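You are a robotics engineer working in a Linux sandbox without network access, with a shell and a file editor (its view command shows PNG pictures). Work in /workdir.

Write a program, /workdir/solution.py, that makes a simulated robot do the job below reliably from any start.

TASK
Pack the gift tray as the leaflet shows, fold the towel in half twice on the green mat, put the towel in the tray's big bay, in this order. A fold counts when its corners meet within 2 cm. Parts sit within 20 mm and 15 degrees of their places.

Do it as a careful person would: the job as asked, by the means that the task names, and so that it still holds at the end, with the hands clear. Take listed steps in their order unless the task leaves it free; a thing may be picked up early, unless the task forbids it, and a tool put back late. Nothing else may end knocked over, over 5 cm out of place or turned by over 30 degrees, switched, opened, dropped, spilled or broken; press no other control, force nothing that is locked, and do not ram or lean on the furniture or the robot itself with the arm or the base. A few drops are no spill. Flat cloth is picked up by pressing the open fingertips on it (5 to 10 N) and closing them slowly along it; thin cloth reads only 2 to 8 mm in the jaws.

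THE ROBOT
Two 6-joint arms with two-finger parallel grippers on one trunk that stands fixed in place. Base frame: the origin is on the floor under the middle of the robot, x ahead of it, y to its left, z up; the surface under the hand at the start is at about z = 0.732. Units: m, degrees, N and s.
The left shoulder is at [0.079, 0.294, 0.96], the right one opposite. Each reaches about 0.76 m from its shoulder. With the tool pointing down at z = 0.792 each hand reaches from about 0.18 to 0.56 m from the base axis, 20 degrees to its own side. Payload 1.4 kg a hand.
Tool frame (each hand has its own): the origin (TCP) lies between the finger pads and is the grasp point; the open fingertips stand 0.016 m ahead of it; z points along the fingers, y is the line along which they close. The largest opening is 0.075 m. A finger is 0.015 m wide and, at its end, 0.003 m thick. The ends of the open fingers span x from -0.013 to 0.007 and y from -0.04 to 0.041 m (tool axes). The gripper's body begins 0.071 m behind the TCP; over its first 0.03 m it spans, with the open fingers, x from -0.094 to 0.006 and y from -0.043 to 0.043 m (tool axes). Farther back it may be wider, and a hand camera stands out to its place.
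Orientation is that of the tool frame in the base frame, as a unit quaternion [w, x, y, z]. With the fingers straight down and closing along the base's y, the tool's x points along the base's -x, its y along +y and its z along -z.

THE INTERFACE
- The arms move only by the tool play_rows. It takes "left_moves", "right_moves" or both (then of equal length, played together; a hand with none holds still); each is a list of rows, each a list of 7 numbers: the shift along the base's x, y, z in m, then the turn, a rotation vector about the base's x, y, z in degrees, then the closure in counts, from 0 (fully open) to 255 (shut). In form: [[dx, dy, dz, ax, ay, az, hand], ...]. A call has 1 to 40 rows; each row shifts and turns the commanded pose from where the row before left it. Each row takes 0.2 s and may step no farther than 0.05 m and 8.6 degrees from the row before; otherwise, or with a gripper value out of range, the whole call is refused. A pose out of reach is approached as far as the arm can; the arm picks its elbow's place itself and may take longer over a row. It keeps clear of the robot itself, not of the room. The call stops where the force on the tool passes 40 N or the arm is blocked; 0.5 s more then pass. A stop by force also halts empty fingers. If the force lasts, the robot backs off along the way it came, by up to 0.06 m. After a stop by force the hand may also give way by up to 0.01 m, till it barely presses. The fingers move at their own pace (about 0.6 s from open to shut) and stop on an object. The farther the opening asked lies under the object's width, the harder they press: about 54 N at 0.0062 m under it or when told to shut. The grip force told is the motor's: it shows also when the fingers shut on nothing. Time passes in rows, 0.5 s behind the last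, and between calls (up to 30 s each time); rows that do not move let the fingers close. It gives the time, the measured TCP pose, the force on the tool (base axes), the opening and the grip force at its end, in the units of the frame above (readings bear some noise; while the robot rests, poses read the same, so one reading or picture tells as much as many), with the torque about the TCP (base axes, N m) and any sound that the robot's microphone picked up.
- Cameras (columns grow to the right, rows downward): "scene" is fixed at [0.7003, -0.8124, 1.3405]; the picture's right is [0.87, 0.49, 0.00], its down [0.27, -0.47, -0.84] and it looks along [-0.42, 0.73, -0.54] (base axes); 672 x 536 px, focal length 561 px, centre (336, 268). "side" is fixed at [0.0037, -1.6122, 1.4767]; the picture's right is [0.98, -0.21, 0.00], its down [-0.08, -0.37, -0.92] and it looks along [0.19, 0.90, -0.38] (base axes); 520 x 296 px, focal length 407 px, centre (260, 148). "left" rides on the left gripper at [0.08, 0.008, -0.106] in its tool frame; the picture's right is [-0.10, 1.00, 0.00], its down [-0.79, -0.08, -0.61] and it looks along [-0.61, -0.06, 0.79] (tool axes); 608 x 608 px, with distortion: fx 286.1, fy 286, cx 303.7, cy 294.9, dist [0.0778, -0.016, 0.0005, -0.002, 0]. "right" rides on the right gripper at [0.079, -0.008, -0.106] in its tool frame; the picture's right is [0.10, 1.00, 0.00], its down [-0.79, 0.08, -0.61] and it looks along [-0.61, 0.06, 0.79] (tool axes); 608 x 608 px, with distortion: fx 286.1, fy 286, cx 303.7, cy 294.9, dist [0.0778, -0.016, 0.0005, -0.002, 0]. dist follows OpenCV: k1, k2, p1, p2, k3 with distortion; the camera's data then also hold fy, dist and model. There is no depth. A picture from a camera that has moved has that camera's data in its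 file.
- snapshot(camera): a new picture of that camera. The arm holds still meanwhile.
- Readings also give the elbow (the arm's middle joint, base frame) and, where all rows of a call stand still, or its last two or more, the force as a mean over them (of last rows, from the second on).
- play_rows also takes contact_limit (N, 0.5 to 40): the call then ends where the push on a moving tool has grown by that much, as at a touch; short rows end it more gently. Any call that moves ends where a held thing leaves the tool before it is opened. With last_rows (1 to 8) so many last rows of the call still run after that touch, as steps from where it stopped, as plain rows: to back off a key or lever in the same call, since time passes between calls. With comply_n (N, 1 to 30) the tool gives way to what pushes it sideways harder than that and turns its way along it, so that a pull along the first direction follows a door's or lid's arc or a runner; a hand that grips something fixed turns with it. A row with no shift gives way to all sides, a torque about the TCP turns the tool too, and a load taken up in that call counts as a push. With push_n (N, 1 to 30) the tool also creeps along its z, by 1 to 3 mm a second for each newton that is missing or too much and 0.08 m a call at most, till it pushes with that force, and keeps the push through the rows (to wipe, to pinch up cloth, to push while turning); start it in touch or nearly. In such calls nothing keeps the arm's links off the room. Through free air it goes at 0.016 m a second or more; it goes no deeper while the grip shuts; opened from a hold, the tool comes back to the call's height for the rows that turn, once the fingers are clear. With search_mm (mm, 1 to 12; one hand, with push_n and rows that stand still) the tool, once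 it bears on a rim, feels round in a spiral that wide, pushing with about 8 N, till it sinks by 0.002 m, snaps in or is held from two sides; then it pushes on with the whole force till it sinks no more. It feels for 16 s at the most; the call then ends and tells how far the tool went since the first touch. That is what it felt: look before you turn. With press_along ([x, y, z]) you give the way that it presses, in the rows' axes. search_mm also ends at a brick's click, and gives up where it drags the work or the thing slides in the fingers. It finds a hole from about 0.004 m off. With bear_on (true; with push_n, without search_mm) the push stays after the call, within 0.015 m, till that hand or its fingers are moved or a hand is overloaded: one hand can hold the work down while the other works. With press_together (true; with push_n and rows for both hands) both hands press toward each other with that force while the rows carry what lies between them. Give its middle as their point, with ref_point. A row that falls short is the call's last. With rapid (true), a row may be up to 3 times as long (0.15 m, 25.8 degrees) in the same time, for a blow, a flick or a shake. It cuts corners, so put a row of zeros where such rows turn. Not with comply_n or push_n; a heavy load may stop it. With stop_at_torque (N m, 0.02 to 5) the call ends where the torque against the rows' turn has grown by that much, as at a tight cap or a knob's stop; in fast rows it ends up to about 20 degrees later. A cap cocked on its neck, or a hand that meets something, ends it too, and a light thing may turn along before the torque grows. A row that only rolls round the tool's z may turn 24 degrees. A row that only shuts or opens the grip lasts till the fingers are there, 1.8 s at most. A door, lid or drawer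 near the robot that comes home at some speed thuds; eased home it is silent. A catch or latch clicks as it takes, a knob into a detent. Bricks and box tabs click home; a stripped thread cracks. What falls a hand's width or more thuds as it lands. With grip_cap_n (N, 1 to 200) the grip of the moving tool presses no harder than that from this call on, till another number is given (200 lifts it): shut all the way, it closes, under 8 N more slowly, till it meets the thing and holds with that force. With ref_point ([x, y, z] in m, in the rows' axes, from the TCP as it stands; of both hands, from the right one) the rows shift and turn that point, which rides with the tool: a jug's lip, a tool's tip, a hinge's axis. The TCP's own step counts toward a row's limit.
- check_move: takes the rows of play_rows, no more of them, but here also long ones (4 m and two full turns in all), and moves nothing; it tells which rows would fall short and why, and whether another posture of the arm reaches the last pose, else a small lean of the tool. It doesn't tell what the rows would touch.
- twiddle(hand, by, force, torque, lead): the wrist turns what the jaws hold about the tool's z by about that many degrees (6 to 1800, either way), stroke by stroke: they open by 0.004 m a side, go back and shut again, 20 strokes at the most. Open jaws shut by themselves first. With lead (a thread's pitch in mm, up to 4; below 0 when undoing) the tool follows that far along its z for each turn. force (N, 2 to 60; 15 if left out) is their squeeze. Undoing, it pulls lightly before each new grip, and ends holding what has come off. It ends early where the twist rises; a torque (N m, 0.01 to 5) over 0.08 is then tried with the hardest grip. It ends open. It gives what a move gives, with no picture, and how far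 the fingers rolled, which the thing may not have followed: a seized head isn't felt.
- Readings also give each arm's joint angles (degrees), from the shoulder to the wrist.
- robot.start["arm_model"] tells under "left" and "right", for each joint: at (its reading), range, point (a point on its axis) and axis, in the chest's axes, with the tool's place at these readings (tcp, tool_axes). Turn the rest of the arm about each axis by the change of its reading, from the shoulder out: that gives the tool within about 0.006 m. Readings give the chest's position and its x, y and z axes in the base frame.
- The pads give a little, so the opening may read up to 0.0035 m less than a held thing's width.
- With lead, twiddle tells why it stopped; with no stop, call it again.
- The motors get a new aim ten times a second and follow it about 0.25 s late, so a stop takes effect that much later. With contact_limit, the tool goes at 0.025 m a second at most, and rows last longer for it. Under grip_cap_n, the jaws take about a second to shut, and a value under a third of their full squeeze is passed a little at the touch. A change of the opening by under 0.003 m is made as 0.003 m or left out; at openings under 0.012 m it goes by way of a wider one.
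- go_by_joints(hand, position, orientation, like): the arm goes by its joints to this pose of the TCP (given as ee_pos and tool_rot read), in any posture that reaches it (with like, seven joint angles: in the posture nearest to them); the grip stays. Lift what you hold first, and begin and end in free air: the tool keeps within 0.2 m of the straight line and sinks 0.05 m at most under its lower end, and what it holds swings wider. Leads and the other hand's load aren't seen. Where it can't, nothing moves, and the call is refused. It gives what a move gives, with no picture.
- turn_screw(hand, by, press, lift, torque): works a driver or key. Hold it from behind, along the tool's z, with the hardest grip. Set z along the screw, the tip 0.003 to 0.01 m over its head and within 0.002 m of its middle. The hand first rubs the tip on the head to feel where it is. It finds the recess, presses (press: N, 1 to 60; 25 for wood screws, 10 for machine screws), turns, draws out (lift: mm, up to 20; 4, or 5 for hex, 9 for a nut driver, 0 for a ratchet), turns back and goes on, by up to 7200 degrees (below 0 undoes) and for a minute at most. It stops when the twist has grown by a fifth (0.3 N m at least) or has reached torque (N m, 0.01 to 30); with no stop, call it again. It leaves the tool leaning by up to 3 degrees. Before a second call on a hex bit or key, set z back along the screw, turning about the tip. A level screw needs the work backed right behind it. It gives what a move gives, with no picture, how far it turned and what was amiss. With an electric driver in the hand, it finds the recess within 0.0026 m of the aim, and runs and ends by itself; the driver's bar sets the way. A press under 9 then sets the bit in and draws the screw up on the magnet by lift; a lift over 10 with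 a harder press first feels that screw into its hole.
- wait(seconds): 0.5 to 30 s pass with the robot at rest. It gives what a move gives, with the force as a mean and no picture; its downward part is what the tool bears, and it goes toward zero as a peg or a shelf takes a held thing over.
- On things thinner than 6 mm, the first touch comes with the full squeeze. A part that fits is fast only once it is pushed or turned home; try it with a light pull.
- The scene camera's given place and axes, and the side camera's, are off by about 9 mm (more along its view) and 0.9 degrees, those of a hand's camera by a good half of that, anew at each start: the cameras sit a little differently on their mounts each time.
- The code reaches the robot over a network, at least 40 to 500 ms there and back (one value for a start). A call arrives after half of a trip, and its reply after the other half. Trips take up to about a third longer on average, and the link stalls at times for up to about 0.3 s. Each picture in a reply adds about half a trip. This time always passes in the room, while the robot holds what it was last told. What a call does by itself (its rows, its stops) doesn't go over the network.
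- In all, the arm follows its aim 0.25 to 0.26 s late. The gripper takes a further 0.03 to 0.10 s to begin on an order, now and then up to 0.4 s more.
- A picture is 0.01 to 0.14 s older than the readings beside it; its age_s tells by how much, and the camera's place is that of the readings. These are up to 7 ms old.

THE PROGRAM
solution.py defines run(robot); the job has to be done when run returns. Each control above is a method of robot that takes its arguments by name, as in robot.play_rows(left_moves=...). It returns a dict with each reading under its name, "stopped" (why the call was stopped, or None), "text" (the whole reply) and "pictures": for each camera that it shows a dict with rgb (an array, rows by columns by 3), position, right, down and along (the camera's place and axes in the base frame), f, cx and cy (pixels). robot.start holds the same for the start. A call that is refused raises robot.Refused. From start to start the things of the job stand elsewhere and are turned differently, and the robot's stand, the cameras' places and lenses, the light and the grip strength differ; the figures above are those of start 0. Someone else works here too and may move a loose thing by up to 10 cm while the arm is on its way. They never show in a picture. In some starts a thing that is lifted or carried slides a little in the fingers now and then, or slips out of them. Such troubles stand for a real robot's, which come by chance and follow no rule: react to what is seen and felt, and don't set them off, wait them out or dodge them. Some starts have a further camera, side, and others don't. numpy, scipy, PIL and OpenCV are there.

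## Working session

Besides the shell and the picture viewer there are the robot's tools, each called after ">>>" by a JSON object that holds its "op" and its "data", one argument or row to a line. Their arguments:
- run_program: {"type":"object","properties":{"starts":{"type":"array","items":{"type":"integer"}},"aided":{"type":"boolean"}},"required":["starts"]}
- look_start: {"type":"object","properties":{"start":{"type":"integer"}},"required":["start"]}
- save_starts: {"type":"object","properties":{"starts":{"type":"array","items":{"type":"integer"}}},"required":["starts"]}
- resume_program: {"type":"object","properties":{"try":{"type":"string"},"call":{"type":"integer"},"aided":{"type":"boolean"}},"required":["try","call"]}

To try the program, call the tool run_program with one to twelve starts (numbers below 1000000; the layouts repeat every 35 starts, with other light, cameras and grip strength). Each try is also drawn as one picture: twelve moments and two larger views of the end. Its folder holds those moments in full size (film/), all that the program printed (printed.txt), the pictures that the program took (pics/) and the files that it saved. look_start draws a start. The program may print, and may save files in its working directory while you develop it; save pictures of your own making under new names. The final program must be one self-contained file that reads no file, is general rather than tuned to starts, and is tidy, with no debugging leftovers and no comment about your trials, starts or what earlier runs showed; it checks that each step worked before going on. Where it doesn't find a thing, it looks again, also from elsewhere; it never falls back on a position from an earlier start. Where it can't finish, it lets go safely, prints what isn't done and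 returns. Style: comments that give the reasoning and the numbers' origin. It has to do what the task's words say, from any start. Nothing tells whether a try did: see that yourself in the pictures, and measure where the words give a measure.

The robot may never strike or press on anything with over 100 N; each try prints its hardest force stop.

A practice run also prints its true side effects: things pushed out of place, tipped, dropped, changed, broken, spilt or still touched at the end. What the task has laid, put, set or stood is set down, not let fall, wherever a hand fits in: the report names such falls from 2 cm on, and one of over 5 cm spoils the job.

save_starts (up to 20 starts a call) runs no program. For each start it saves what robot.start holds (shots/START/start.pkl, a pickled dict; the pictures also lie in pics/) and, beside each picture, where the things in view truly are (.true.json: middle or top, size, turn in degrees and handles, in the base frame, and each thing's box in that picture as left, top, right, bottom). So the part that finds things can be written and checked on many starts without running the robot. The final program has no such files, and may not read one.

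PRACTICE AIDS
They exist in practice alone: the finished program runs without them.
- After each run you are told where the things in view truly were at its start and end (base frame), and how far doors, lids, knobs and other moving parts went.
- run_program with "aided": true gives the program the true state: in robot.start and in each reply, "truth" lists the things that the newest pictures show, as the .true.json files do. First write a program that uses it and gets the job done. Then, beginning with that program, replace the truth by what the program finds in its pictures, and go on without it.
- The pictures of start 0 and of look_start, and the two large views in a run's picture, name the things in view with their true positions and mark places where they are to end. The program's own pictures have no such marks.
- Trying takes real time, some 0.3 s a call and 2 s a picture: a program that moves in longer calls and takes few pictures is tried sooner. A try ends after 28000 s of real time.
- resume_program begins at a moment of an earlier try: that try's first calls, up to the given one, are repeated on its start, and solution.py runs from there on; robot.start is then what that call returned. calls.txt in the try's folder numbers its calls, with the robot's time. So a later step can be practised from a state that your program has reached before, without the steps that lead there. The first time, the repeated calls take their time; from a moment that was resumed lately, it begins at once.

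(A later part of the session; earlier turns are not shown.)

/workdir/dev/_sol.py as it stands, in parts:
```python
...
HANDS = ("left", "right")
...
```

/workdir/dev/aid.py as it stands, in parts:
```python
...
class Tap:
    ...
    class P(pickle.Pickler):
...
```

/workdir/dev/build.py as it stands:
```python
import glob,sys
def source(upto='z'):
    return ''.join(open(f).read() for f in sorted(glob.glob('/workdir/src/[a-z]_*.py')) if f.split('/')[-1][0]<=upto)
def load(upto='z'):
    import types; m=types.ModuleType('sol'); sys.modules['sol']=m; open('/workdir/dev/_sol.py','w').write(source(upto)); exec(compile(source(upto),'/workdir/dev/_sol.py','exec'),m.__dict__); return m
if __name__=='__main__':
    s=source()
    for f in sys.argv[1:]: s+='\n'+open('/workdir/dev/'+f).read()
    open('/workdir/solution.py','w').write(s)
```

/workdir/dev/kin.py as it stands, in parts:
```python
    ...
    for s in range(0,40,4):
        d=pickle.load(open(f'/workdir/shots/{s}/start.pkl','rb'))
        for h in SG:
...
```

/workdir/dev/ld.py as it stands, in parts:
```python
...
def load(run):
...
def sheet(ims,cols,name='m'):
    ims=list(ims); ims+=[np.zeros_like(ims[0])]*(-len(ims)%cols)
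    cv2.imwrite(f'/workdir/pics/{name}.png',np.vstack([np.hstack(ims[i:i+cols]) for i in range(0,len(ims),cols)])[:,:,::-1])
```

```bash
cd /workdir; df -h . | tail -1; du -sh shots runs; for s in 25 29 10; do echo == $s; awk '/^MEASURED 1/{f=1} f' runs/032_start$s/out.txt | grep -v "snap" | cut -c1-260 | head -90 | grep -v "^#.* [lr] \[.*w 0.075 0" ; done
```

```text
/dev/vda        252G   19G   63G  24% /
214M	shots
16G	runs
== 25
MEASURED 1 [-1.  5.] 2.0 [[-126.2, -202.0], [-143.6, 181.2], [137.9, -185.7], [121.0, 196.9]]
TOWEL m1 [[-125, -202, 3], [137, -186, 4], [119, 196, 3], [-143, 180, 3]] c1-c0 [262, 16] c2-c3 [262, 16] c2-c0 [244, 398] c3-c0 [-18, 382]
pinch_pose right [130.3, -150.9, 4.2] z [ 0.06  0.53 -0.84] y [-0.96  0.26  0.09] 20
landing_pose right [-121.4, -169.0, 10.7] z [ 0.19  0.22 -0.96] y [-0.91 -0.33 -0.26] 
pinch_pose left [115.5, 162.8, 4.2] z [ 0.01 -0.54 -0.84] y [ 0.98  0.15 -0.09] 10
landing_pose left [-135.9, 148.5, 10.7] z [ 0.24 -0.17 -0.96] y [ 0.96 -0.1   0.26] 
#297 t585.0 (998+4.7) 17  l [0.2945, 0.3036, 0.9683] [ -1  -3 109  69  90  -1] F [1.7, 0.1, 1.2] w 0.0749 0.0  
#298 t590.2 (1003+5.6) 22  r [0.5767, -0.2279, 0.8094] [  2  71  33  73  58 -69] F [3.1, -0.4, 1.5] w 0.0749 0.0  
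#300 t595.3 (1010+4.3) 20  l [0.5581, 0.1133, 0.8056] [ 15  68  40  64  58 -62] F [-3.4, 1.0, -0.3] w 0.0749 0.0  
#302 t597.4 (1016+1.4) 2  l [0.5593, 0.1123, 0.8045] [ 15  68  39  64  58 -62] F [-4.2, -0.1, -0.3] w 0.032 0.2 r [0.5748, -0.2275, 0.8048] [  2  71  34  72  58 -69] F [-0.1, -0.4, -0.2] w 0.032 0.2  
#303 t600.4 (1018+2.3) 11  l [0.5607, 0.1084, 0.7625] [ 15  72  41  58  58 -62] F [-0.1, 0.8, 0.0] w 0.032 0.0 r [0.5739, -0.2223, 0.7621] [  3  72  43  63  58 -69] F [0.2, -0.7, 1.7] w 0.032 0.0  
#304 t602.8 (1020+2.7) 8  l [0.5609, 0.1077, 0.7583] [ 15  74  39  60  58 -62] F [-4.3, 1.1, 0.7] w 0.032 0.1 r [0.5726, -0.2223, 0.756] [  3  72  42  63  58 -69] F [-4.0, -0.5, 0.1] w 0.032 0.0  
#305 t605.1 (1023+2.4) 8  l [0.5623, 0.1069, 0.7542] [ 15  74  39  59  58 -62] F [-2.7, 1.0, 0.3] w 0.032 0.0 r [0.5737, -0.2228, 0.7528] [  3  73  42  62  58 -69] F [-0.2, -0.3, 0.9] w 0.032 0.1  
#306 t606.9 (1025+2.9) 5 {'push_n': 7, 'press_along': [0, 0, -1]} l [0.5627, 0.1067, 0.7497] [ 15  75  39  58  58 -62] F [0.0, 0.3, 3.6] w 0.032 0.9 r [0.5737, -0.2229, 0.7491] [  3  73  42  62  58 -69] F [-0.8, -1.0, 4.2] w 0.032 0.1  
#307 t611.2 (1028+23.3) 8  l [0.5631, 0.103, 0.7526] [ 15  75  38  58  57 -62] F [2.1, 0.3, 0.1] w 0.0059 0.1 r [0.5734, -0.2202, 0.7518] [  2  74  40  64  56 -69] F [1.5, -0.3, 0.5] w 0.0059 0.2 stopped in row 6 (left hand): the held thing left the tool; the 
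#308 t615.2 (1051+19.9) 3 {'push_n': 7, 'press_along': [0, 0, -1]} l [0.5642, 0.102, 0.7504] [ 15  75  38  58  56 -61] F [-4.3, 2.4, 8.0] w 0.0023 58.2 r [0.5739, -0.2192, 0.7494] [  2  74  40  63  56 -68] F [-0.8, -1.5, 8.8] w 0.0026 57.7  
#309 t617.7 (1071+13.0) 9  l [0.5644, 0.1019, 0.7515] [ 15  75  38  58  56 -61] F [-2.1, 0.3, 1.5] w 0.0023 58.3 r [0.5741, -0.2195, 0.7507] [  2  75  39  64  56 -68] F [1.8, 0.1, 2.1] w 0.0026 58.3  
#310 t620.3 (1084+12.1) 9  l [0.5619, 0.1035, 0.7593] [ 15  75  37  60  56 -62] F [0.8, -0.3, -0.4] w 0.0023 57.9 r [0.5733, -0.2217, 0.759] [  2  74  39  65  56 -69] F [3.8, -0.6, -0.5] w 0.0026 58.3  
PINCH 1 [0.0026, 0.0023] {'right': np.float64(34.8), 'left': np.float64(34.2)} corners [[137.7, -185.6], [120.7, 197.1]]
#311 t624.3 (1096+23.1) 16  l [0.3847, 0.0928, 0.8168] [ 34  26 112  28  80 -57] F [1.3, -0.9, 0.0] w 0.0023 57.7 r [0.3928, -0.2318, 0.8111] [ 10  20 122  31  72 -88] F [2.4, 0.2, -0.5] w 0.0023 58.1  
#314 t628.1 (1125+16.3) 11  l [0.3211, 0.0782, 0.7611] [ 47  28 127  10  92 -50] F [0.2, 0.5, 0.9] w 0.0023 58.1 r [0.3363, -0.2468, 0.7548] [ 14  17 146   4  79 -96] F [2.3, 2.3, 1.3] w 0.0023 58.3  
#315 t629.4 (1142+8.2) 3  l [0.3207, 0.0791, 0.7573] [ 47  29 126  10  92 -50] F [-0.6, -0.4, 1.5] w 0.0023 58.2 r [0.3334, -0.247, 0.7539] [ 14  17 146   5  80 -96] F [0.2, 1.7, 1.1] w 0.0023 58.3  
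#316 t630.8 (1150+6.9) 3  l [0.3213, 0.0802, 0.7573] [ 47  29 126  10  92 -50] F [0.2, -1.3, 0.7] w 0.0023 57.8 r [0.3326, -0.2475, 0.7538] [ 14  18 146   6  80 -96] F [-0.6, 1.8, 1.2] w 0.0023 57.6  
#317 t637.5 (1157+26.3) 4  l [0.3142, 0.0905, 0.7551] [ 47  29 126  13  93 -51] F [1.1, -0.4, 2.3] w 0.0446 0.0 r [0.3232, -0.2559, 0.7511] [ 14  18 146   8  82 -96] F [0.1, 0.5, 0.9] w 0.0446 0.0  
#318 t639.7 (1183+3.5) 7  r [0.3217, -0.2563, 0.8173] [ 14   3 141  28  82 -96] F [-0.3, 0.2, -1.0] w 0.0446 0.1  
#319 t641.9 (1187+2.8) 7  l [0.3136, 0.0934, 0.8223] [ 46  18 122  28  93 -51] F [-0.7, 0.1, -2.2] w 0.0446 0.1  
#320 t647.4 (1190+4.9) 22  r [0.2812, -0.4206, 0.9703] [-28   1 105  69  90  -4] F [-1.1, 1.1, -0.7] w 0.0749 0.1  
#321 t650.0 (1195+3.2) 9  l [0.3364, 0.0341, 0.8896] [ 56  30  90  63 103 -84] F [-0.5, 3.7, -0.7] w 0.0749 0.1  
#323 t656.0 (1200+4.7) 23  l [0.2919, 0.3095, 0.9679] [ -2  -4 110  69  90  -3] F [1.3, -0.4, 0.7] w 0.0749 0.1  
#324 t660.9 (1204+4.1) 21  r [0.3655, -0.1401, 0.8888] [ 40  33  88  71 102 -58] F [-3.6, -3.3, 0.1] w 0.0749 0.2  
MEASURED 2 [-62.  -5.] 2.0 [[-115.7, -208.1], [-134.5, 179.2], [13.0, -191.9], [-9.9, 192.5]]
TOWEL m2 [[-116, -202, 3], [-113, -207, 11], [-135, 170, 9], [-133, 180, 3]] c1-c0 [3, -5] c2-c3 [-2, -10] c2-c0 [-19, 372] c3-c0 [-17, 382]
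TOWEL  [[-116, -202, 3], [-113, -207, 11], [-135, 170, 9], [-133, 180, 3]] c1-c0 [3, -5] c2-c3 [-2, -10] c2-c0 [-19, 372] c3-c0 [-17, 382]
F1 [ 3. -5.] [ -2. -10.]
CHECKPOINT 325
pinch_pose left [-91.0, 166.9, 4.7] z [ 0.14 -0.14 -0.98] y [-0.01  0.99 -0.14] 0
landing_pose left [-73.5, -182.6, 14.0] z [ 0.13 -0.57 -0.81] y [ 0.05  0.82 -0.57] 
#326 t666.4 (1211+5.1) 20  r [0.2832, -0.4203, 0.9705] [-28   1 105  69  90  -3] F [2.2, -0.4, 0.5] w 0.0749 0.1  
#327 t669.0 (1216+2.9) 9  l [0.3528, 0.1089, 0.8077] [ 28  28 111  32  86  29] F [0.9, 0.7, 0.5] w 0.0749 0.0  
#329 t670.8 (1221+1.6) 2  l [0.3517, 0.1082, 0.8061] [ 28  28 111  32  86  29] F [1.9, -0.4, -0.3] w 0.0459 0.0  
#330 t672.8 (1222+1.8) 6  l [0.351, 0.1066, 0.7636] [ 28  34 114  24  86  30] F [0.5, 0.1, 1.0] w 0.0459 0.1  
#331 t674.1 (1224+1.5) 3  l [0.3494, 0.1065, 0.7604] [ 28  34 114  24  86  30] F [-1.1, 0.9, 0.9] w 0.0459 0.1  
#332 t675.5 (1226+3.0) 3  l [0.3508, 0.106, 0.7545] [ 28  36 114  23  86  30] F [-1.2, 1.1, 0.6] w 0.0459 0.0  
#333 t677.2 (1229+5.1) 5 {'push_n': 7, 'press_along': [0, 0, -1]} l [0.3506, 0.1062, 0.751] [ 28  36 114  22  86  30] F [-2.1, 1.3, 6.5] w 0.0459 0.0  
#334 t690.6 (1234+47.2) 11  l [0.3532, 0.0972, 0.7515] [ 28  36 113  21  84  30] F [-2.4, 0.5, 5.6] w 0.0083 15.2  
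#335 t692.2 (1281+5.2) 4  l [0.3521, 0.1021, 0.7614] [ 28  35 113  24  85  30] F [0.6, -1.2, -1.1] w 0.0073 10.2  
#336 t693.7 (1286+5.0) 4  l [0.3493, 0.1049, 0.7737] [ 28  33 113  26  85  30] F [-0.4, -0.7, -2.0] w 0.0073 9.8  
PINCH 2 [0.0073] {'left': np.float64(42.2)} corners [[-134.5, 179.1]]
#337 t698.9 (1291+18.3) 22  l [0.3709, -0.155, 0.8304] [48 53 66 36 78 52] F [-2.3, 3.3, 0.3] w 0.0073 9.4  
#339 t703.3 (1313+31.0) 16  l [0.3735, -0.2387, 0.7699] [52 74 44 29 75 57] F [-2.6, 4.1, 2.2] w 0.0073 9.8  
#340 t705.7 (1344+20.1) 8  l [0.3737, -0.2394, 0.7687] [52 74 44 30 74 57] F [-2.9, 5.1, 1.8] w 0.0073 9.7  
#341 t708.0 (1364+15.9) 8  l [0.3733, -0.2396, 0.7674] [52 74 44 29 74 57] F [-1.0, 2.8, 2.1] w 0.0073 9.0  
#342 t709.6 (1380+9.5) 4  l [0.375, -0.2494, 0.7788] [53 74 43 28 74 57] F [7.5, -9.5, 1.3] w 0.0581 0.2  
#343 t712.8 (1389+11.1) 12  l [0.366, -0.234, 0.819] [53 69 41 39 74 56] F [-1.2, 1.1, -0.2] w 0.0584 0.0  
#344 t717.8 (1401+5.6) 19  l [0.2952, 0.3069, 0.9748] [ -2  -4 109  69  89  -2] F [3.1, -0.6, 0.8] w 0.0749 0.1  
#345 t723.2 (1407+5.8) 23  r [0.3543, -0.0782, 0.8905] [ 49  34  85  70 103 -69] F [3.5, 2.7, 1.0] w 0.0749 0.0  
#347 t725.3 (1415+2.0) 3  l [0.2883, 0.3108, 0.9702] [ -2  -4 110  69  90  -2] F [2.6, 0.2, 1.2] w 0.0749 0.1  
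#348 t727.1 (1417+1.9) 5  r [0.3735, -0.1824, 0.8826] [ 34  29  95  66 104 -66] F [4.1, 3.2, -0.3] w 0.0749 0.0  
MEASURED 4 [ -57. -110.] 2.0 [[-113.2, -208.4], [-123.6, -19.9], [10.4, -207.6], [3.3, -18.8]]
TOWEL m4 [[-122, -191, 3], [-120, -193, 8], [-113, -216, 1], [-112, -211, 10]] c1-c0 [2, -2] c2-c3 [-1, -5] c2-c0 [9, -25] c3-c0 [10, -20]
TOWEL  [[-122, -191, 3], [-120, -193, 8], [-113, -216, 1], [-112, -211, 10]] c1-c0 [2, -2] c2-c3 [-1, -5] c2-c0 [9, -25] c3-c0 [10, -20]
F2 [[2, -2], [9, -25], [10, -20]] 27
CHECKPOINT 349
hanging_pose  [-92.2, -332.4, 203.3] z [ 0.    0.09 -1.  ] y [-1.  0.  0.] 
hanging_pose  [-92.2, -332.4, 148.3] z [ 0.    0.09 -1.  ] y [-1.  0.  0.] 
hanging_pose  [32.7, -348.0, 31.3] z [-0.17  0.09 -0.98] y [-0.98 -0.01  0.17] 
pinch_pose right [-61.2, -178.9, 8.0] z [ 0.13  0.18 -0.97] y [-0.06  0.98  0.18] 0
hanging_pose  [-63.3, -117.9, 75.3] z [ 0.09  0.   -1.  ] y [-0.04  1.    0.  ] 
hanging_pose  [-63.3, -117.9, 205.3] z [ 0.09  0.   -1.  ] y [-0.04  1.    0.  ] 
#350 t732.0 (1421+4.9) 17  r [0.3786, -0.2491, 0.8063] [  4  27 112  36  80   2] F [-4.4, 1.3, 0.1] w 0.0749 0.0  
#352 t733.6 (1428+1.4) 2  r [0.3787, -0.249, 0.8064] [  4  27 112  36  80   2] F [0.4, 0.1, -0.1] w 0.0749 0.1  
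#353 t735.5 (1430+4.2) 6  r [0.3814, -0.2473, 0.7677] [  4  33 115  27  80   2] F [-3.7, 0.8, 1.5] w 0.0749 0.0  
#354 t736.9 (1434+4.3) 3  r [0.3781, -0.2464, 0.7622] [  4  34 115  27  80   2] F [2.9, -0.3, 0.4] w 0.0749 0.0  
#355 t738.8 (1438+6.6) 3  r [0.3796, -0.2468, 0.7568] [  4  35 115  26  80   2] F [-0.6, -0.5, 1.3] w 0.0719 0.3  
#356 t740.5 (1445+8.2) 5 {'push_n': 7, 'press_along': [0, 0, -1]} r [0.3795, -0.2467, 0.7535] [  4  35 115  25  80   2] F [-2.1, -0.6, 7.2] w 0.0719 0.2  
#357 t743.8 (1453+17.7) 18  r [0.3804, -0.2503, 0.7556] [  4  35 114  26  80   2] F [-0.9, -1.2, 1.4] w 0.0422 0.4 stopped in row 7 (right hand): the held thing left the tool; the commanded pose is now the measured one 
#358 t747.0 (1471+23.0) 10 {'push_n': 7, 'press_along': [0, 0, -1]} r [0.3838, -0.2453, 0.7546] [  3  36 114  25  78   2] F [-0.8, 0.0, 9.5] w 0.0112 58.1  
#359 t748.5 (1494+11.7) 4  r [0.3831, -0.2445, 0.761] [  4  34 114  26  79   2] F [0.7, -0.2, 0.1] w 0.0106 58.2  
#360 t750.1 (1505+8.7) 4  r [0.3793, -0.2469, 0.7739] [  4  32 114  30  79   2] F [0.3, 0.0, -0.8] w 0.0106 57.1  
PINCH 4 [0.0106] {'right': np.float64(52.2)} corners [[-113.2, -208.4]]
#361 t752.3 (1514+13.7) 7  r [0.381, -0.1846, 0.8246] [ 18  30 102  45  91  16] F [-1.8, -1.4, -0.5] w 0.0102 57.1  
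#363 t755.3 (1531+18.3) 9  r [0.3794, -0.1868, 0.952] [18 24 82 74 91 16] F [-0.5, -0.8, -1.5] w 0.0102 56.9  
#364 t761.6 (1549+33.5) 28  r [0.3521, -0.3983, 0.9532] [ -14    9  100   74   85 -101] F [2.5, 0.7, 0.3] w 0.0096 53.1  
#365 t766.8 (1583+27.5) 22  r [0.4866, -0.4143, 0.7833] [ -11   58   64   71   86 -102] F [-4.8, 0.6, -0.1] w 0.0096 52.1  
#366 t768.4 (1610+7.7) 4  r [0.4835, -0.4133, 0.782] [ -10   58   64   71   87 -101] F [-1.8, 0.2, -0.1] w 0.0096 52.3  
#367 t769.7 (1618+5.9) 3  r [0.4814, -0.4119, 0.7816] [ -10   58   64   72   87 -101] F [-1.2, -0.1, 0.3] w 0.0096 52.5  
#368 t771.5 (1624+6.7) 4  r [0.4722, -0.4112, 0.7806] [ -10   59   64   73   88 -101] F [-8.5, 1.0, 0.2] w 0.0749 0.1  
#369 t773.7 (1630+6.2) 7  r [0.469, -0.4109, 0.846] [ -10   54   57   86   88 -101] F [-0.9, 0.6, -1.2] w 0.0749 0.0  
#370 t775.9 (1637+2.8) 6  r [0.4448, -0.3517, 0.8913] [  5  36  82  70 105 -75] F [3.8, 0.4, 0.6] w 0.0749 0.0  
TOWEL  [[71, -404, 6], [81, -401, 9], [105, -396, 6], [98, -397, 13]] c1-c0 [10, 3] c2-c3 [7, 1] c2-c0 [34, 8] c3-c0 [27, 7]
== 29
MEASURED 1 [-0.  1.] 2.0 [[-126.6, -201.5], [-143.4, 181.1], [137.5, -185.3], [121.2, 196.4]]
TOWEL m1 [[-125, -202, 3], [137, -186, 4], [119, 196, 3], [-143, 180, 3]] c1-c0 [262, 16] c2-c3 [262, 16] c2-c0 [244, 398] c3-c0 [-18, 382]
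pinch_pose right [129.6, -151.8, 4.4] z [-0.02  0.59 -0.8 ] y [-0.99  0.08  0.08] 10
landing_pose right [-121.2, -168.4, 10.7] z [ 0.22  0.19 -0.96] y [-0.95 -0.17 -0.26] 
pinch_pose left [115.1, 163.2, 3.3] z [-0.1  -0.21 -0.97] y [ 0.99  0.02 -0.1 ] 0
landing_pose left [-135.3, 148.4, 10.7] z [ 0.26 -0.12 -0.96] y [0.96 0.07 0.26] 
#325 t597.4 (993+6.8) 24  r [0.577, -0.1309, 0.8066] [ 11  67  42  61  53 -70] F [-5.7, -0.1, 0.3] w 0.0745 0.0  
#329 t604.2 (1009+1.3) 2  l [0.5655, 0.1978, 0.805] [ 12  71  31  77  77 -78] F [4.9, -1.2, -0.4] w 0.0319 0.0 r [0.5752, -0.1307, 0.8044] [ 11  67  42  61  53 -71] F [-3.9, -1.0, 0.6] w 0.0315 0.0  
#330 t607.1 (1010+2.7) 11  l [0.5635, 0.1945, 0.7617] [ 12  72  41  67  77 -78] F [4.7, -0.5, -0.9] w 0.0319 0.0 r [0.5766, -0.1239, 0.766] [ 12  71  43  56  53 -70] F [-2.3, 0.4, 0.1] w 0.0315 0.0  
#331 t609.4 (1013+3.0) 8  l [0.5673, 0.1942, 0.7674] [ 12  71  40  67  77 -78] F [0.0, -0.5, 0.8] w 0.0319 0.0 r [0.5765, -0.1238, 0.7637] [ 12  71  44  55  53 -70] F [0.8, 0.5, 0.5] w 0.0315 0.1  
#332 t611.6 (1016+5.0) 8  l [0.5614, 0.1963, 0.7547] [ 12  72  42  66  77 -78] F [2.7, -0.9, -0.7] w 0.0319 0.0 r [0.5773, -0.1229, 0.7581] [ 12  73  42  56  53 -70] F [-4.9, 0.1, 0.8] w 0.0315 0.0  
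#333 t613.3 (1021+4.3) 5 {'push_n': 7, 'press_along': [0, 0, -1]} l [0.5622, 0.1963, 0.7524] [ 12  72  42  65  77 -78] F [6.7, -1.2, 3.1] w 0.0319 0.0 r [0.5777, -0.1227, 0.7536] [ 12  74  41  56  53 -70] F [-15.6, -2.7, 5.7] w 0.0317 0.4  
#334 t616.3 (1025+9.2) 8  l [0.5596, 0.1954, 0.7543] [ 12  71  42  66  77 -78] F [-1.5, 0.3, 0.4] w 0.0057 4.4 r [0.5783, -0.1194, 0.7566] [ 12  74  41  56  51 -70] F [4.7, -0.3, 0.2] w 0.0053 0.4 stopped in row 6 (left hand): the held thing left the tool; the
#335 t620.5 (1034+23.7) 3 {'push_n': 7, 'press_along': [0, 0, -1]} l [0.561, 0.1953, 0.7506] [ 12  72  42  66  77 -77] F [-0.1, 0.1, 8.9] w 0.0038 52.7 r [0.5786, -0.1182, 0.7536] [ 12  74  41  55  51 -70] F [-5.8, -2.2, 7.6] w 0.0023 52.9  
#336 t623.2 (1058+14.8) 10  l [0.5602, 0.196, 0.7531] [ 12  71  43  65  77 -77] F [-1.7, 0.0, 2.6] w 0.0038 52.5 r [0.579, -0.1189, 0.7558] [ 12  74  40  56  51 -70] F [1.6, 0.0, 1.7] w 0.0023 52.8  
#337 t625.7 (1073+13.7) 9  l [0.5591, 0.1963, 0.765] [ 12  71  41  68  77 -78] F [-1.8, 0.5, -0.7] w 0.0038 53.0 r [0.5777, -0.1203, 0.763] [ 12  74  40  57  51 -70] F [2.2, 1.0, -1.7] w 0.0023 53.0  
PINCH 1 [0.0023, 0.0038] {'right': np.float64(34.6), 'left': np.float64(31.3)} corners [[137.5, -185.3], [121.2, 196.4]]
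#338 t629.4 (1086+21.0) 15  l [0.3801, 0.1793, 0.8229] [ 25  16 124  24  85 -64] F [1.8, -0.2, -1.1] w 0.0038 53.0 r [0.3958, -0.1271, 0.8204] [ 27  21 119  22  76 -67] F [-2.0, -1.6, 0.5] w 0.0023 52.7  
#341 t632.5 (1113+15.7) 10  l [0.3229, 0.1665, 0.7693] [ 35  16 145  -2  93 -53] F [1.1, -0.8, 1.3] w 0.0038 53.9 r [0.3293, -0.1334, 0.77] [ 38  19 140   1  88 -63] F [0.2, -0.3, 1.3] w 0.0023 53.5  
#342 t633.8 (1128+5.9) 3  l [0.3215, 0.1678, 0.7667] [ 35  17 145  -3  93 -53] F [-0.6, -0.1, 1.0] w 0.0038 53.4 r [0.3278, -0.1355, 0.7639] [ 38  20 140   0  88 -63] F [-0.8, 0.7, 1.5] w 0.0023 52.8  
#343 t635.1 (1134+7.3) 3  l [0.3196, 0.167, 0.7667] [ 36  17 145  -2  93 -53] F [-0.7, 0.3, 1.9] w 0.0038 53.4 r [0.3276, -0.1362, 0.7636] [ 38  20 140   1  88 -63] F [1.1, 2.1, -0.5] w 0.0023 53.0  
#344 t641.9 (1142+27.6) 4  l [0.3187, 0.1724, 0.7665] [ 36  17 145  -1  94 -53] F [-1.2, 0.8, 0.6] w 0.0437 0.0 r [0.3232, -0.1445, 0.7617] [ 38  20 140   2  89 -64] F [-1.3, 0.2, 1.1] w 0.0443 0.1  
#345 t644.0 (1169+8.1) 7  r [0.3216, -0.149, 0.8274] [ 37   7 136  20  89 -64] F [0.3, 0.5, -1.8] w 0.0443 0.1  
#346 t646.0 (1177+3.6) 7  l [0.318, 0.1749, 0.8342] [ 35   3 139  19  94 -53] F [-0.7, -0.5, -1.6] w 0.0437 0.1  
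#348 t653.1 (1186+2.1) 7  l [0.3566, 0.0873, 0.8909] [ 46  32  87  66 102 -54] F [-5.1, 7.3, -0.6] w 0.0748 0.1  
#350 t657.7 (1190+4.9) 17  l [0.2906, 0.3081, 0.9687] [ -2  -4 110  69  90  -2] F [1.7, -0.3, 0.5] w 0.0748 0.1  
MEASURED 2 [-65.  -4.] 4.0 [[-117.3, -208.4], [-150.8, 170.7], [10.6, -189.0], [-13.6, 195.3]]
TOWEL m2 [[-117, -201, 3], [-116, -204, 12], [-149, 169, 13], [-130, 182, 3]] c1-c0 [1, -3] c2-c3 [-19, -13] c2-c0 [-32, 370] c3-c0 [-13, 383]
TOWEL  [[-117, -201, 3], [-116, -204, 12], [-149, 169, 13], [-130, 182, 3]] c1-c0 [1, -3] c2-c3 [-19, -13] c2-c0 [-32, 370] c3-c0 [-13, 383]
F1 [ 1. -3.] [-19. -13.]
CHECKPOINT 352
pinch_pose left [-107.4, 167.0, 4.7] z [ 0.15 -0.13 -0.98] y [-0.05  0.99 -0.14] 0
landing_pose left [-76.2, -181.5, 14.2] z [ 0.21 -0.07 -0.97] y [-0.05  0.99 -0.09] 
#354 t671.0 (1207+2.0) 8  l [0.3378, 0.201, 0.8119] [ 14  14 130  22  85  17] F [-0.6, 1.5, 3.0] w 0.0748 0.1  
#356 t672.5 (1211+1.3) 2  l [0.336, 0.2004, 0.8096] [ 14  14 130  22  85  17] F [1.3, 0.5, 0.2] w 0.0458 0.0  
#357 t674.3 (1212+1.9) 6  l [0.3375, 0.1975, 0.7678] [ 15  22 133  11  85  18] F [-0.1, 0.5, 0.7] w 0.0458 0.1  
#358 t675.6 (1214+1.8) 3  l [0.3354, 0.1969, 0.7643] [ 15  22 133  11  85  17] F [-1.1, 0.6, 0.4] w 0.0458 0.0  
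#359 t676.8 (1216+4.6) 3  l [0.3356, 0.1974, 0.757] [ 15  24 133  10  85  17] F [-0.4, 0.5, 1.0] w 0.0458 0.2  
#360 t678.5 (1220+5.5) 5 {'push_n': 7, 'press_along': [0, 0, -1]} l [0.3353, 0.197, 0.7535] [ 15  25 133   9  85  17] F [-2.5, 1.0, 8.2] w 0.0458 0.1  
#361 t687.3 (1226+37.5) 11  l [0.3373, 0.1877, 0.7541] [ 15  25 133   8  82  18] F [-1.1, 0.5, 5.7] w 0.0073 22.6  
#362 t688.8 (1263+7.4) 4  l [0.3349, 0.1948, 0.7663] [ 15  22 133  12  84  18] F [-0.2, -0.7, -1.6] w 0.0067 18.6  
#363 t690.1 (1271+6.5) 3  l [0.3349, 0.1953, 0.7772] [ 15  20 132  14  84  18] F [-1.2, -0.4, -1.0] w 0.0067 19.1  
PINCH 2 [0.0067] {'left': np.float64(43.0)} corners [[-150.7, 170.7]]
#364 t695.3 (1277+18.2) 23  l [0.3574, -0.0832, 0.8422] [50 44 75 46 96 52] F [-1.9, 2.7, -0.3] w 0.0067 18.7  
#366 t698.2 (1298+10.6) 10  l [0.356, -0.1432, 0.7744] [55 62 57 47 97 56] F [-2.4, 4.4, 1.8] w 0.0067 19.1  
#367 t699.5 (1308+6.3) 3  l [0.3559, -0.1437, 0.771] [55 62 57 46 98 56] F [1.9, 0.3, 2.3] w 0.0067 18.9  
#368 t700.8 (1315+6.3) 3  l [0.3558, -0.1439, 0.7718] [55 62 58 46 98 57] F [2.2, -2.5, 1.6] w 0.0067 18.8  
#369 t702.4 (1321+10.8) 4  l [0.3555, -0.1533, 0.7752] [55 61 59 43 96 57] F [4.7, -5.7, -0.6] w 0.0584 0.0  
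#370 t704.5 (1332+6.9) 7  l [0.3532, -0.1459, 0.8327] [55 58 52 56 96 57] F [-0.5, 0.5, -1.8] w 0.0586 0.1  
MEASURED 4 [-60. -89.] 4.0 [[-121.5, -184.8], [-132.4, -7.1], [16.1, -181.2], [-2.8, 3.4]]
TOWEL m4 [[-125, -178, 3], [-124, -182, 10], [-118, -185, 16], [-101, -174, 30]] c1-c0 [1, -4] c2-c3 [-17, -11] c2-c0 [7, -7] c3-c0 [24, 4]
TOWEL  [[-125, -178, 3], [-124, -182, 10], [-118, -185, 16], [-101, -174, 30]] c1-c0 [1, -4] c2-c3 [-17, -11] c2-c0 [7, -7] c3-c0 [24, 4]
F2 [[1, -4], [7, -7], [24, 4]] 24
CHECKPOINT 375
hanging_pose  [-91.9, -332.6, 203.3] z [-0.    0.09 -1.  ] y [-1. -0.  0.] 
hanging_pose  [-91.9, -332.6, 148.3] z [-0.    0.09 -1.  ] y [-1. -0.  0.] 
hanging_pose  [33.1, -348.0, 31.3] z [-0.17  0.09 -0.98] y [-0.98 -0.02  0.17] 
pinch_pose right [-70.6, -153.4, 8.0] z [ 0.12  0.19 -0.97] y [-0.1   0.98  0.18] 0
hanging_pose  [-74.8, -92.6, 75.3] z [ 0.09  0.01 -1.  ] y [-0.07  1.    0.  ] 
hanging_pose  [-74.8, -92.6, 205.3] z [ 0.09  0.01 -1.  ] y [-0.07  1.    0.  ] 
#383 t731.1 (1377+34.6) 18  r [0.3756, -0.1053, 0.7606] [ 24  35 114  16  79  20] F [-1.5, 0.1, 6.6] w 0.0124 47.7  
#384 t732.6 (1411+10.3) 4  r [0.374, -0.1111, 0.7673] [ 24  33 114  18  80  20] F [2.1, 1.3, -0.2] w 0.012 46.4  
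#385 t734.0 (1422+10.0) 4  r [0.3704, -0.1141, 0.7788] [ 24  32 114  22  81  20] F [0.2, 0.3, -2.1] w 0.012 45.9  
PINCH 4 [0.012] {'right': np.float64(52.8)} corners [[-121.5, -184.8]]
#386 t736.1 (1432+12.2) 7  r [0.3676, -0.055, 0.8316] [36 35 93 46 92 31] F [-2.7, -1.5, -0.6] w 0.0118 44.8  
#388 t738.8 (1446+16.5) 9  r [0.3672, -0.0525, 0.9555] [36 31 70 73 92 31] F [-1.5, -1.3, -1.7] w 0.0118 44.4  
#389 t744.9 (1462+43.5) 27  r [0.3539, -0.2982, 0.9534] [  6   4 106  68  85 -83] F [-1.9, 0.5, -0.8] w 0.0109 40.1  
#390 t750.0 (1506+22.5) 22  r [0.4835, -0.3135, 0.7846] [  2  50  78  59  84 -90] F [-3.1, 0.0, 0.1] w 0.0107 39.6  
#391 t751.2 (1528+5.9) 3  r [0.4825, -0.3135, 0.782] [  2  51  77  60  84 -90] F [-2.8, -0.1, -0.2] w 0.0107 39.0  
#392 t752.5 (1534+6.5) 3  r [0.4821, -0.3137, 0.7818] [  2  51  77  60  84 -90] F [-0.6, 0.4, -0.1] w 0.0107 39.0  
TOWEL  [[87, -404, 6], [96, -401, 10], [95, -392, 16], [89, -378, 27]] c1-c0 [9, 3] c2-c3 [6, -14] c2-c0 [8, 12] c3-c0 [2, 26]
FS [[9, 3], [8, 12], [2, 26]] 26
== 10
MEASURED 1 [2. 5.] 2.0 [[-126.5, -202.1], [-143.9, 181.6], [137.6, -185.9], [120.8, 196.8]]
TOWEL m1 [[-125, -202, 3], [137, -186, 4], [119, 196, 3], [-143, 180, 3]] c1-c0 [262, 16] c2-c3 [262, 16] c2-c0 [244, 398] c3-c0 [-18, 382]
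pinch_pose right [128.7, -153.2, 3.1] z [-0.11  0.13 -0.98] y [-0.99 -0.05  0.1 ] 0
landing_pose right [-120.6, -168.9, 10.7] z [ 0.25  0.14 -0.96] y [-0.97 -0.   -0.26] 
pinch_pose left [115.2, 163.6, 3.1] z [-0.1  -0.14 -0.98] y [ 0.99  0.02 -0.1 ] 0
landing_pose left [-135.7, 148.9, 10.7] z [ 0.26 -0.12 -0.96] y [0.96 0.07 0.26] 
#299 t546.6 (935+3.7) 19  r [0.5234, -0.2208, 0.8067] [ 12  61  52  72  82 -79] F [-6.7, -1.5, -0.6] w 0.0744 0.1  
#303 t553.3 (947+1.2) 2  l [0.5139, 0.0946, 0.8076] [ 26  68  36  75  81 -62] F [7.9, -2.9, 0.8] w 0.0319 0.1 r [0.5237, -0.2204, 0.8056] [ 12  61  52  72  81 -79] F [1.4, 0.3, -0.1] w 0.0316 0.0  
#304 t556.2 (949+2.2) 11  l [0.5123, 0.0957, 0.7672] [ 26  70  44  67  81 -63] F [-0.6, -0.5, 0.4] w 0.0319 0.1 r [0.5243, -0.2196, 0.7619] [ 12  64  56  65  81 -80] F [0.4, 0.8, 0.2] w 0.0316 0.0  
#305 t558.5 (951+2.0) 8  l [0.5089, 0.0974, 0.7572] [ 26  70  46  65  81 -63] F [2.4, -1.0, 0.0] w 0.0319 0.0 r [0.524, -0.2199, 0.7601] [ 12  64  56  65  81 -80] F [-1.7, 0.3, 1.0] w 0.0316 0.0  
#306 t560.8 (953+4.3) 8  l [0.5124, 0.0952, 0.7576] [ 26  70  45  65  81 -63] F [-3.9, 2.2, 0.7] w 0.0319 0.1 r [0.5247, -0.2193, 0.7533] [ 12  65  56  64  82 -80] F [-0.2, -0.4, -0.2] w 0.0316 0.0  
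#307 t562.4 (957+4.4) 5 {'push_n': 7, 'press_along': [0, 0, -1]} l [0.5131, 0.0944, 0.752] [ 26  71  45  64  81 -63] F [0.9, -0.7, 4.0] w 0.0319 0.1 r [0.5252, -0.2189, 0.7499] [ 12  65  56  63  82 -80] F [0.0, 0.4, 4.2] w 0.0316 0.0  
#308 t575.4 (962+43.3) 8  l [0.5155, 0.0935, 0.7529] [ 26  70  45  64  81 -62] F [0.6, 0.2, 3.6] w 0.0 41.1 r [0.5294, -0.2182, 0.7502] [ 12  65  56  62  82 -80] F [3.1, 0.3, 4.6] w 0.0015 53.9  
#309 t577.8 (1005+8.6) 9  l [0.5101, 0.0965, 0.7585] [ 26  70  44  66  81 -63] F [-1.3, 0.3, -0.1] w 0.0 41.8 r [0.5243, -0.2197, 0.7538] [ 12  65  56  64  82 -80] F [0.4, 0.1, -0.4] w 0.0012 54.2  
#310 t580.3 (1014+6.3) 9  l [0.5108, 0.0976, 0.7749] [ 26  69  43  68  81 -63] F [0.0, 0.2, -0.9] w 0.0 41.6 r [0.523, -0.2199, 0.7731] [ 12  63  55  67  82 -80] F [1.7, 1.0, -1.3] w 0.0012 54.3  
#311 t582.8 (1020+5.2) 9  l [0.5126, 0.0948, 0.7598] [ 26  70  45  65  81 -63] F [2.9, -2.2, -0.3] w 0.0 41.0 r [0.5261, -0.2186, 0.7607] [ 12  64  56  64  82 -80] F [-0.3, 0.2, 1.0] w 0.0012 53.5  
#312 t585.1 (1025+5.8) 8  l [0.514, 0.0945, 0.759] [ 26  70  44  65  81 -63] F [-0.3, -0.2, 0.9] w 0.0 41.7 r [0.5263, -0.2186, 0.7535] [ 12  65  56  63  82 -80] F [-3.5, -0.1, 0.4] w 0.0012 53.6  
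#313 t587.3 (1031+9.8) 4  l [0.5141, 0.0942, 0.7594] [ 26  70  44  65  81 -63] F [-3.6, 1.8, 0.0] w 0.044 0.1 r [0.527, -0.2191, 0.7515] [ 12  65  56  63  82 -80] F [-2.8, -0.8, 1.3] w 0.044 0.1  
#314 t590.4 (1041+7.2) 12  r [0.5219, -0.2215, 0.8148] [ 12  60  51  74  81 -80] F [1.7, 0.6, -1.0] w 0.044 0.1  
#315 t593.5 (1048+4.8) 12  l [0.5134, 0.0961, 0.8273] [ 26  67  35  78  81 -63] F [-3.9, 1.3, -0.1] w 0.044 0.2  
!PINCH FAILED 1 [0.044, 0.044] None corners [[137.7, -185.7], [120.8, 196.9]]
MEASURED 1 [1. 4.] 1.9 [[-114.7, -202.5], [-138.2, 180.4], [141.8, -182.3], [126.5, 193.4]]
TOWEL m1 [[-112, -203, 3], [143, -181, 8], [126, 192, 3], [-136, 179, 3]] c1-c0 [255, 22] c2-c3 [262, 13] c2-c0 [238, 395] c3-c0 [-24, 382]
pinch_pose right [129.9, -149.7, 3.1] z [-0.11  0.13 -0.98] y [-0.99 -0.05  0.1 ] 0
landing_pose right [-108.8, -169.3, 10.7] z [ 0.25  0.14 -0.96] y [-0.97 -0.   -0.26] 
pinch_pose left [119.9, 160.2, 3.3] z [-0.1  -0.21 -0.97] y [ 0.99  0.02 -0.1 ] 0
landing_pose left [-130.1, 147.7, 10.7] z [ 0.26 -0.12 -0.96] y [0.96 0.07 0.26] 
#332 t640.0 (1114+1.9) 2  l [0.5153, 0.0943, 0.8031] [ 24  66  42  70  77 -63] F [3.7, -2.1, 0.7] w 0.0319 0.1 r [0.5244, -0.2187, 0.8035] [ 12  61  52  72  82 -79] F [-1.5, -0.9, 0.6] w 0.0319 0.0  
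#333 t642.9 (1115+3.2) 11  l [0.5191, 0.0919, 0.7717] [ 25  69  44  66  77 -64] F [1.0, -0.4, 1.5] w 0.0319 0.0 r [0.5248, -0.2156, 0.7624] [ 12  65  54  66  82 -79] F [-2.5, -1.2, 0.5] w 0.0319 0.0  
#334 t645.1 (1119+3.8) 8  l [0.5141, 0.0937, 0.7583] [ 25  69  46  63  78 -64] F [0.3, -0.5, 1.0] w 0.0319 0.0 r [0.523, -0.2156, 0.7578] [ 12  65  55  65  81 -79] F [2.3, 0.0, 0.6] w 0.0319 0.0  
#335 t647.4 (1123+7.5) 8  l [0.5151, 0.0929, 0.7576] [ 25  69  47  63  78 -64] F [-1.0, 0.8, 0.0] w 0.0319 0.0 r [0.5248, -0.216, 0.7534] [ 12  65  56  64  82 -79] F [1.4, 0.2, -0.3] w 0.0319 0.0  
#336 t649.1 (1130+5.7) 5 {'push_n': 7, 'press_along': [0, 0, -1]} l [0.5167, 0.0924, 0.7524] [ 25  69  47  62  78 -64] F [1.6, 0.1, 2.9] w 0.0319 0.7 r [0.5256, -0.2159, 0.75] [ 12  65  56  63  82 -79] F [0.3, -0.1, 4.1] w 0.0319 0.0  
#337 t657.3 (1136+40.4) 8  l [0.5159, 0.0917, 0.7533] [ 25  69  47  62  77 -64] F [2.0, -0.4, 3.6] w 0.0025 28.1 r [0.5255, -0.2159, 0.7507] [ 12  65  56  63  82 -79] F [-1.7, 0.4, 4.5] w 0.0025 54.0  
#338 t659.8 (1176+8.9) 9  l [0.5162, 0.0927, 0.7609] [ 25  69  46  64  77 -64] F [4.0, -1.5, -0.8] w 0.0025 27.6 r [0.5234, -0.2165, 0.7552] [ 12  65  56  65  82 -79] F [-0.9, 1.3, 0.7] w 0.0025 54.0  
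#339 t662.3 (1185+11.4) 9  l [0.5155, 0.0938, 0.7747] [ 25  68  45  66  77 -64] F [-1.3, -0.3, -1.7] w 0.0025 28.6 r [0.5227, -0.2171, 0.7713] [ 12  64  54  67  82 -80] F [-0.3, 0.8, -1.7] w 0.0025 54.0  
PINCH 1 [0.0025, 0.0025] {'right': np.float64(32.6), 'left': np.float64(33.0)} corners [[141.7, -182.3], [126.4, 193.4]]
#340 t666.0 (1196+12.3) 15  l [0.3368, 0.0816, 0.8257] [ 43  20 117  28  90 -44] F [2.4, -1.2, 0.0] w 0.0025 27.4 r [0.353, -0.2306, 0.8199] [ 18  12 130  28  84 -72] F [2.1, 0.4, 0.1] w 0.0025 54.0  
#343 t669.4 (1214+14.6) 11  l [0.2684, 0.0637, 0.768] [ 58  23 132   7  99 -30] F [0.9, -0.6, 1.2] w 0.0025 27.9 r [0.2916, -0.2462, 0.7619] [ 22   9 157  -4  88 -68] F [1.1, -0.8, 1.7] w 0.0025 54.0  
#344 t670.7 (1229+4.1) 3  l [0.2675, 0.0654, 0.7644] [ 58  24 133   6  99 -30] F [0.2, -0.4, 2.2] w 0.0025 27.6 r [0.2877, -0.2471, 0.7568] [ 22  10 157  -4  88 -68] F [-0.5, -0.4, 1.4] w 0.0025 53.8  
#345 t672.0 (1233+4.5) 3  l [0.2665, 0.0655, 0.7638] [ 58  24 133   7  99 -30] F [-1.6, 4.6, 1.9] w 0.0025 27.4 r [0.2887, -0.2481, 0.7569] [ 21  10 157  -4  88 -68] F [-1.6, 1.9, 0.4] w 0.0025 53.3  
#346 t673.9 (1237+8.5) 4  l [0.2654, 0.0724, 0.763] [ 57  24 133   8 100 -30] F [0.2, 0.6, -0.1] w 0.0446 0.0 r [0.2876, -0.2528, 0.757] [ 21  10 157  -3  88 -68] F [0.8, 1.2, 0.0] w 0.0446 0.0  
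#347 t675.9 (1246+3.3) 7  r [0.286, -0.2532, 0.8261] [ 21  -8 151  22  88 -68] F [-0.3, -0.7, -1.7] w 0.0446 0.2  
#348 t678.0 (1249+3.4) 7  l [0.2655, 0.0736, 0.8304] [ 57  13 128  25 100 -30] F [-0.4, -0.4, -1.4] w 0.0446 0.0  
#350 t685.1 (1258+2.4) 8  l [0.2924, 0.0045, 0.8923] [ 63  36  82  69 103 -56] F [0.0, 1.9, -0.3] w 0.0747 0.0  
#352 t690.4 (1262+5.4) 20  l [0.2924, 0.3106, 0.9694] [ -2  -3 110  69  90  -3] F [2.1, -0.2, 1.6] w 0.0747 0.1  
MEASURED 2 [-64.  -6.] 1.9 [[-117.4, -208.6], [-129.9, 178.2], [14.1, -191.7], [-8.7, 189.7]]
TOWEL m2 [[-107, -203, 3], [-115, -210, 8], [-132, 167, 12], [-130, 179, 3]] c1-c0 [-8, -7] c2-c3 [-2, -12] c2-c0 [-25, 370] c3-c0 [-23, 382]
TOWEL  [[-107, -203, 3], [-115, -210, 8], [-132, 167, 12], [-130, 179, 3]] c1-c0 [-8, -7] c2-c3 [-2, -12] c2-c0 [-25, 370] c3-c0 [-23, 382]
F1 [-8. -7.] [ -2. -12.]
CHECKPOINT 354
pinch_pose left [-86.5, 165.9, 4.7] z [ 0.14 -0.14 -0.98] y [-0.02  0.99 -0.14] 0
landing_pose left [-75.2, -183.2, 14.0] z [ 0.14 -0.57 -0.81] y [ 0.05  0.82 -0.57] 
#356 t698.5 (1276+2.5) 9  l [0.306, 0.0952, 0.8094] [ 34  18 125  24  89  37] F [3.0, -1.9, -0.1] w 0.0747 0.0  
#358 t700.1 (1280+1.0) 2  l [0.3047, 0.0944, 0.8082] [ 35  19 125  24  89  37] F [-1.5, 1.8, 0.5] w 0.0456 0.1  
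#359 t701.9 (1281+1.4) 6  l [0.306, 0.0969, 0.7656] [ 34  26 127  15  88  36] F [-5.5, 2.2, 2.0] w 0.0456 0.1  
#360 t703.2 (1283+1.2) 3  l [0.3056, 0.0957, 0.764] [ 34  26 127  14  89  36] F [-1.2, 0.2, 2.5] w 0.0456 0.0  
#361 t704.5 (1284+2.5) 3  l [0.3081, 0.0968, 0.7589] [ 34  27 127  13  89  36] F [-0.4, -0.1, 0.8] w 0.0456 0.1  
#362 t706.1 (1286+5.3) 5 {'push_n': 7, 'press_along': [0, 0, -1]} l [0.3081, 0.0967, 0.7534] [ 34  28 127  12  89  36] F [-2.4, 1.5, 8.5] w 0.0456 0.0  
#363 t715.7 (1292+48.8) 11  l [0.3106, 0.0869, 0.7542] [ 34  29 127  10  86  36] F [0.4, 0.0, 6.9] w 0.0074 23.2  
#364 t717.1 (1341+8.6) 4  l [0.307, 0.0948, 0.7658] [ 34  26 127  14  88  36] F [0.7, -0.5, -1.4] w 0.0068 20.4  
#365 t718.4 (1349+6.6) 3  l [0.3058, 0.0956, 0.7757] [ 34  24 126  17  88  36] F [-0.8, -0.1, -1.0] w 0.0065 20.1  
PINCH 2 [0.0065] {'left': np.float64(45.0)} corners [[-130.0, 178.2]]
#366 t723.5 (1356+27.0) 22  l [0.3153, -0.1734, 0.8385] [55 44 82 23 82 58] F [0.5, 0.1, 0.5] w 0.0065 18.5  
#368 t726.5 (1385+14.5) 10  l [0.3125, -0.2342, 0.7777] [58 58 74 10 79 61] F [-1.8, 3.0, 2.4] w 0.0062 18.3  
#369 t727.8 (1400+7.9) 3  l [0.3127, -0.2358, 0.7764] [58 59 75  9 79 62] F [-0.5, 2.5, 3.2] w 0.0062 18.3  
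#370 t729.1 (1408+9.1) 3  l [0.3125, -0.2359, 0.7756] [58 59 75  8 79 62] F [0.8, 0.9, 3.1] w 0.0062 18.5  
#371 t731.3 (1417+13.4) 4  l [0.3121, -0.2487, 0.7873] [58 59 75  5 78 62] F [0.3, 0.0, 4.0] w 0.0577 0.0  
#372 t733.4 (1430+11.9) 7  l [0.3067, -0.2292, 0.8269] [58 52 74 18 79 62] F [-0.5, 0.7, -1.0] w 0.058 0.0  
MEASURED 4 [ -64. -111.] 1.9 [[-119.5, -208.1], [-122.5, -12.1], [4.6, -207.5], [-0.2, -14.3]]
TOWEL m4 [[-110, -196, 3], [-118, -200, 8], [-119, -208, 13], [-118, -198, 25]] c1-c0 [-8, -4] c2-c3 [-1, -10] c2-c0 [-9, -12] c3-c0 [-8, -2]
TOWEL  [[-110, -196, 3], [-118, -200, 8], [-119, -208, 13], [-118, -198, 25]] c1-c0 [-8, -4] c2-c3 [-1, -10] c2-c0 [-9, -12] c3-c0 [-8, -2]
```

>>> {"op": "save_starts", "data": {
  "starts": [40,41,42,43,44,45,46,47,48,49,50,51,52,53,54,55,56,57,58,59]
}}

```text
shots/40: start.pkl, pics/000_scene.true.json, pics/000_right.true.json, pics/000_left.true.json, pics/000_side.true.json
shots/41: start.pkl, pics/000_scene.true.json, pics/000_right.true.json, pics/000_left.true.json, pics/000_side.true.json
shots/42: start.pkl, pics/000_scene.true.json, pics/000_right.true.json, pics/000_left.true.json, pics/000_side.true.json
shots/43: start.pkl, pics/000_scene.true.json, pics/000_right.true.json, pics/000_left.true.json, pics/000_side.true.json
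shots/44: start.pkl, pics/000_scene.true.json, pics/000_right.true.json, pics/000_left.true.json, pics/000_side.true.json
shots/45: start.pkl, pics/000_scene.true.json, pics/000_right.true.json, pics/000_left.true.json, pics/000_side.true.json
shots/46: start.pkl, pics/000_scene.true.json, pics/000_right.true.json, pics/000_left.true.json, pics/000_side.true.json
shots/47: start.pkl, pics/000_scene.true.json, pics/000_right.true.json, pics/000_left.true.json, pics/000_side.true.json
shots/48: start.pkl, pics/000_scene.true.json, pics/000_right.true.json, pics/000_left.true.json, pics/000_side.true.json
shots/49: start.pkl, pics/000_scene.true.json, pics/000_right.true.json, pics/000_left.true.json, pics/000_side.true.json
shots/50: start.pkl, pics/000_scene.true.json, pics/000_right.true.json, pics/000_left.true.json, pics/000_side.true.json
shots/51: start.pkl, pics/000_scene.true.json, pics/000_right.true.json, pics/000_left.true.json, pics/000_side.true.json
shots/52: start.pkl, pics/000_scene.true.json, pics/000_right.true.json, pics/000_left.true.json, pics/000_side.true.json
shots/53: start.pkl, pics/000_scene.true.json, pics/000_right.true.json, pics/000_left.true.json, pics/000_side.true.json
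shots/54: start.pkl, pics/000_scene.true.json, pics/000_right.true.json, pics/000_left.true.json, pics/000_side.true.json
shots/55: start.pkl, pics/000_scene.true.json, pics/000_right.true.json, pics/000_left.true.json, pics/000_side.true.json
shots/56: start.pkl, pics/000_scene.true.json, pics/000_right.true.json, pics/000_left.true.json, pics/000_side.true.json
shots/57: start.pkl, pics/000_scene.true.json, pics/000_right.true.json, pics/000_left.true.json, pics/000_side.true.json
shots/58: start.pkl, pics/000_scene.true.json, pics/000_right.true.json, pics/000_left.true.json, pics/000_side.true.json
shots/59: start.pkl, pics/000_scene.true.json, pics/000_right.true.json, pics/000_left.true.json, pics/000_side.true.json
```

```bash
cd /workdir/dev; cat > t_l1.py <<'E'
from ld import *
import sys
ims=[]
for s in range(int(sys.argv[1]),int(sys.argv[2])):
    st=pickle.load(open(f'/workdir/shots/{s}/start.pkl','rb')); P=st['pictures']
    a=cv2.resize(P['scene']['rgb'][120:,130:600],(150,133),interpolation=cv2.INTER_AREA)
    b=[cv2.resize(P[h]['rgb'][:360],(113,67),interpolation=cv2.INTER_AREA) for h in HANDS]
    im=np.hstack([a,np.vstack(b)[:133]]).copy(); cv2.putText(im,str(s),(2,14),0,.5,(255,0,255),2); ims.append(im)
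sheet(ims,6)
E
python3 t_l1.py 0 60
```

```text
(no output)
```

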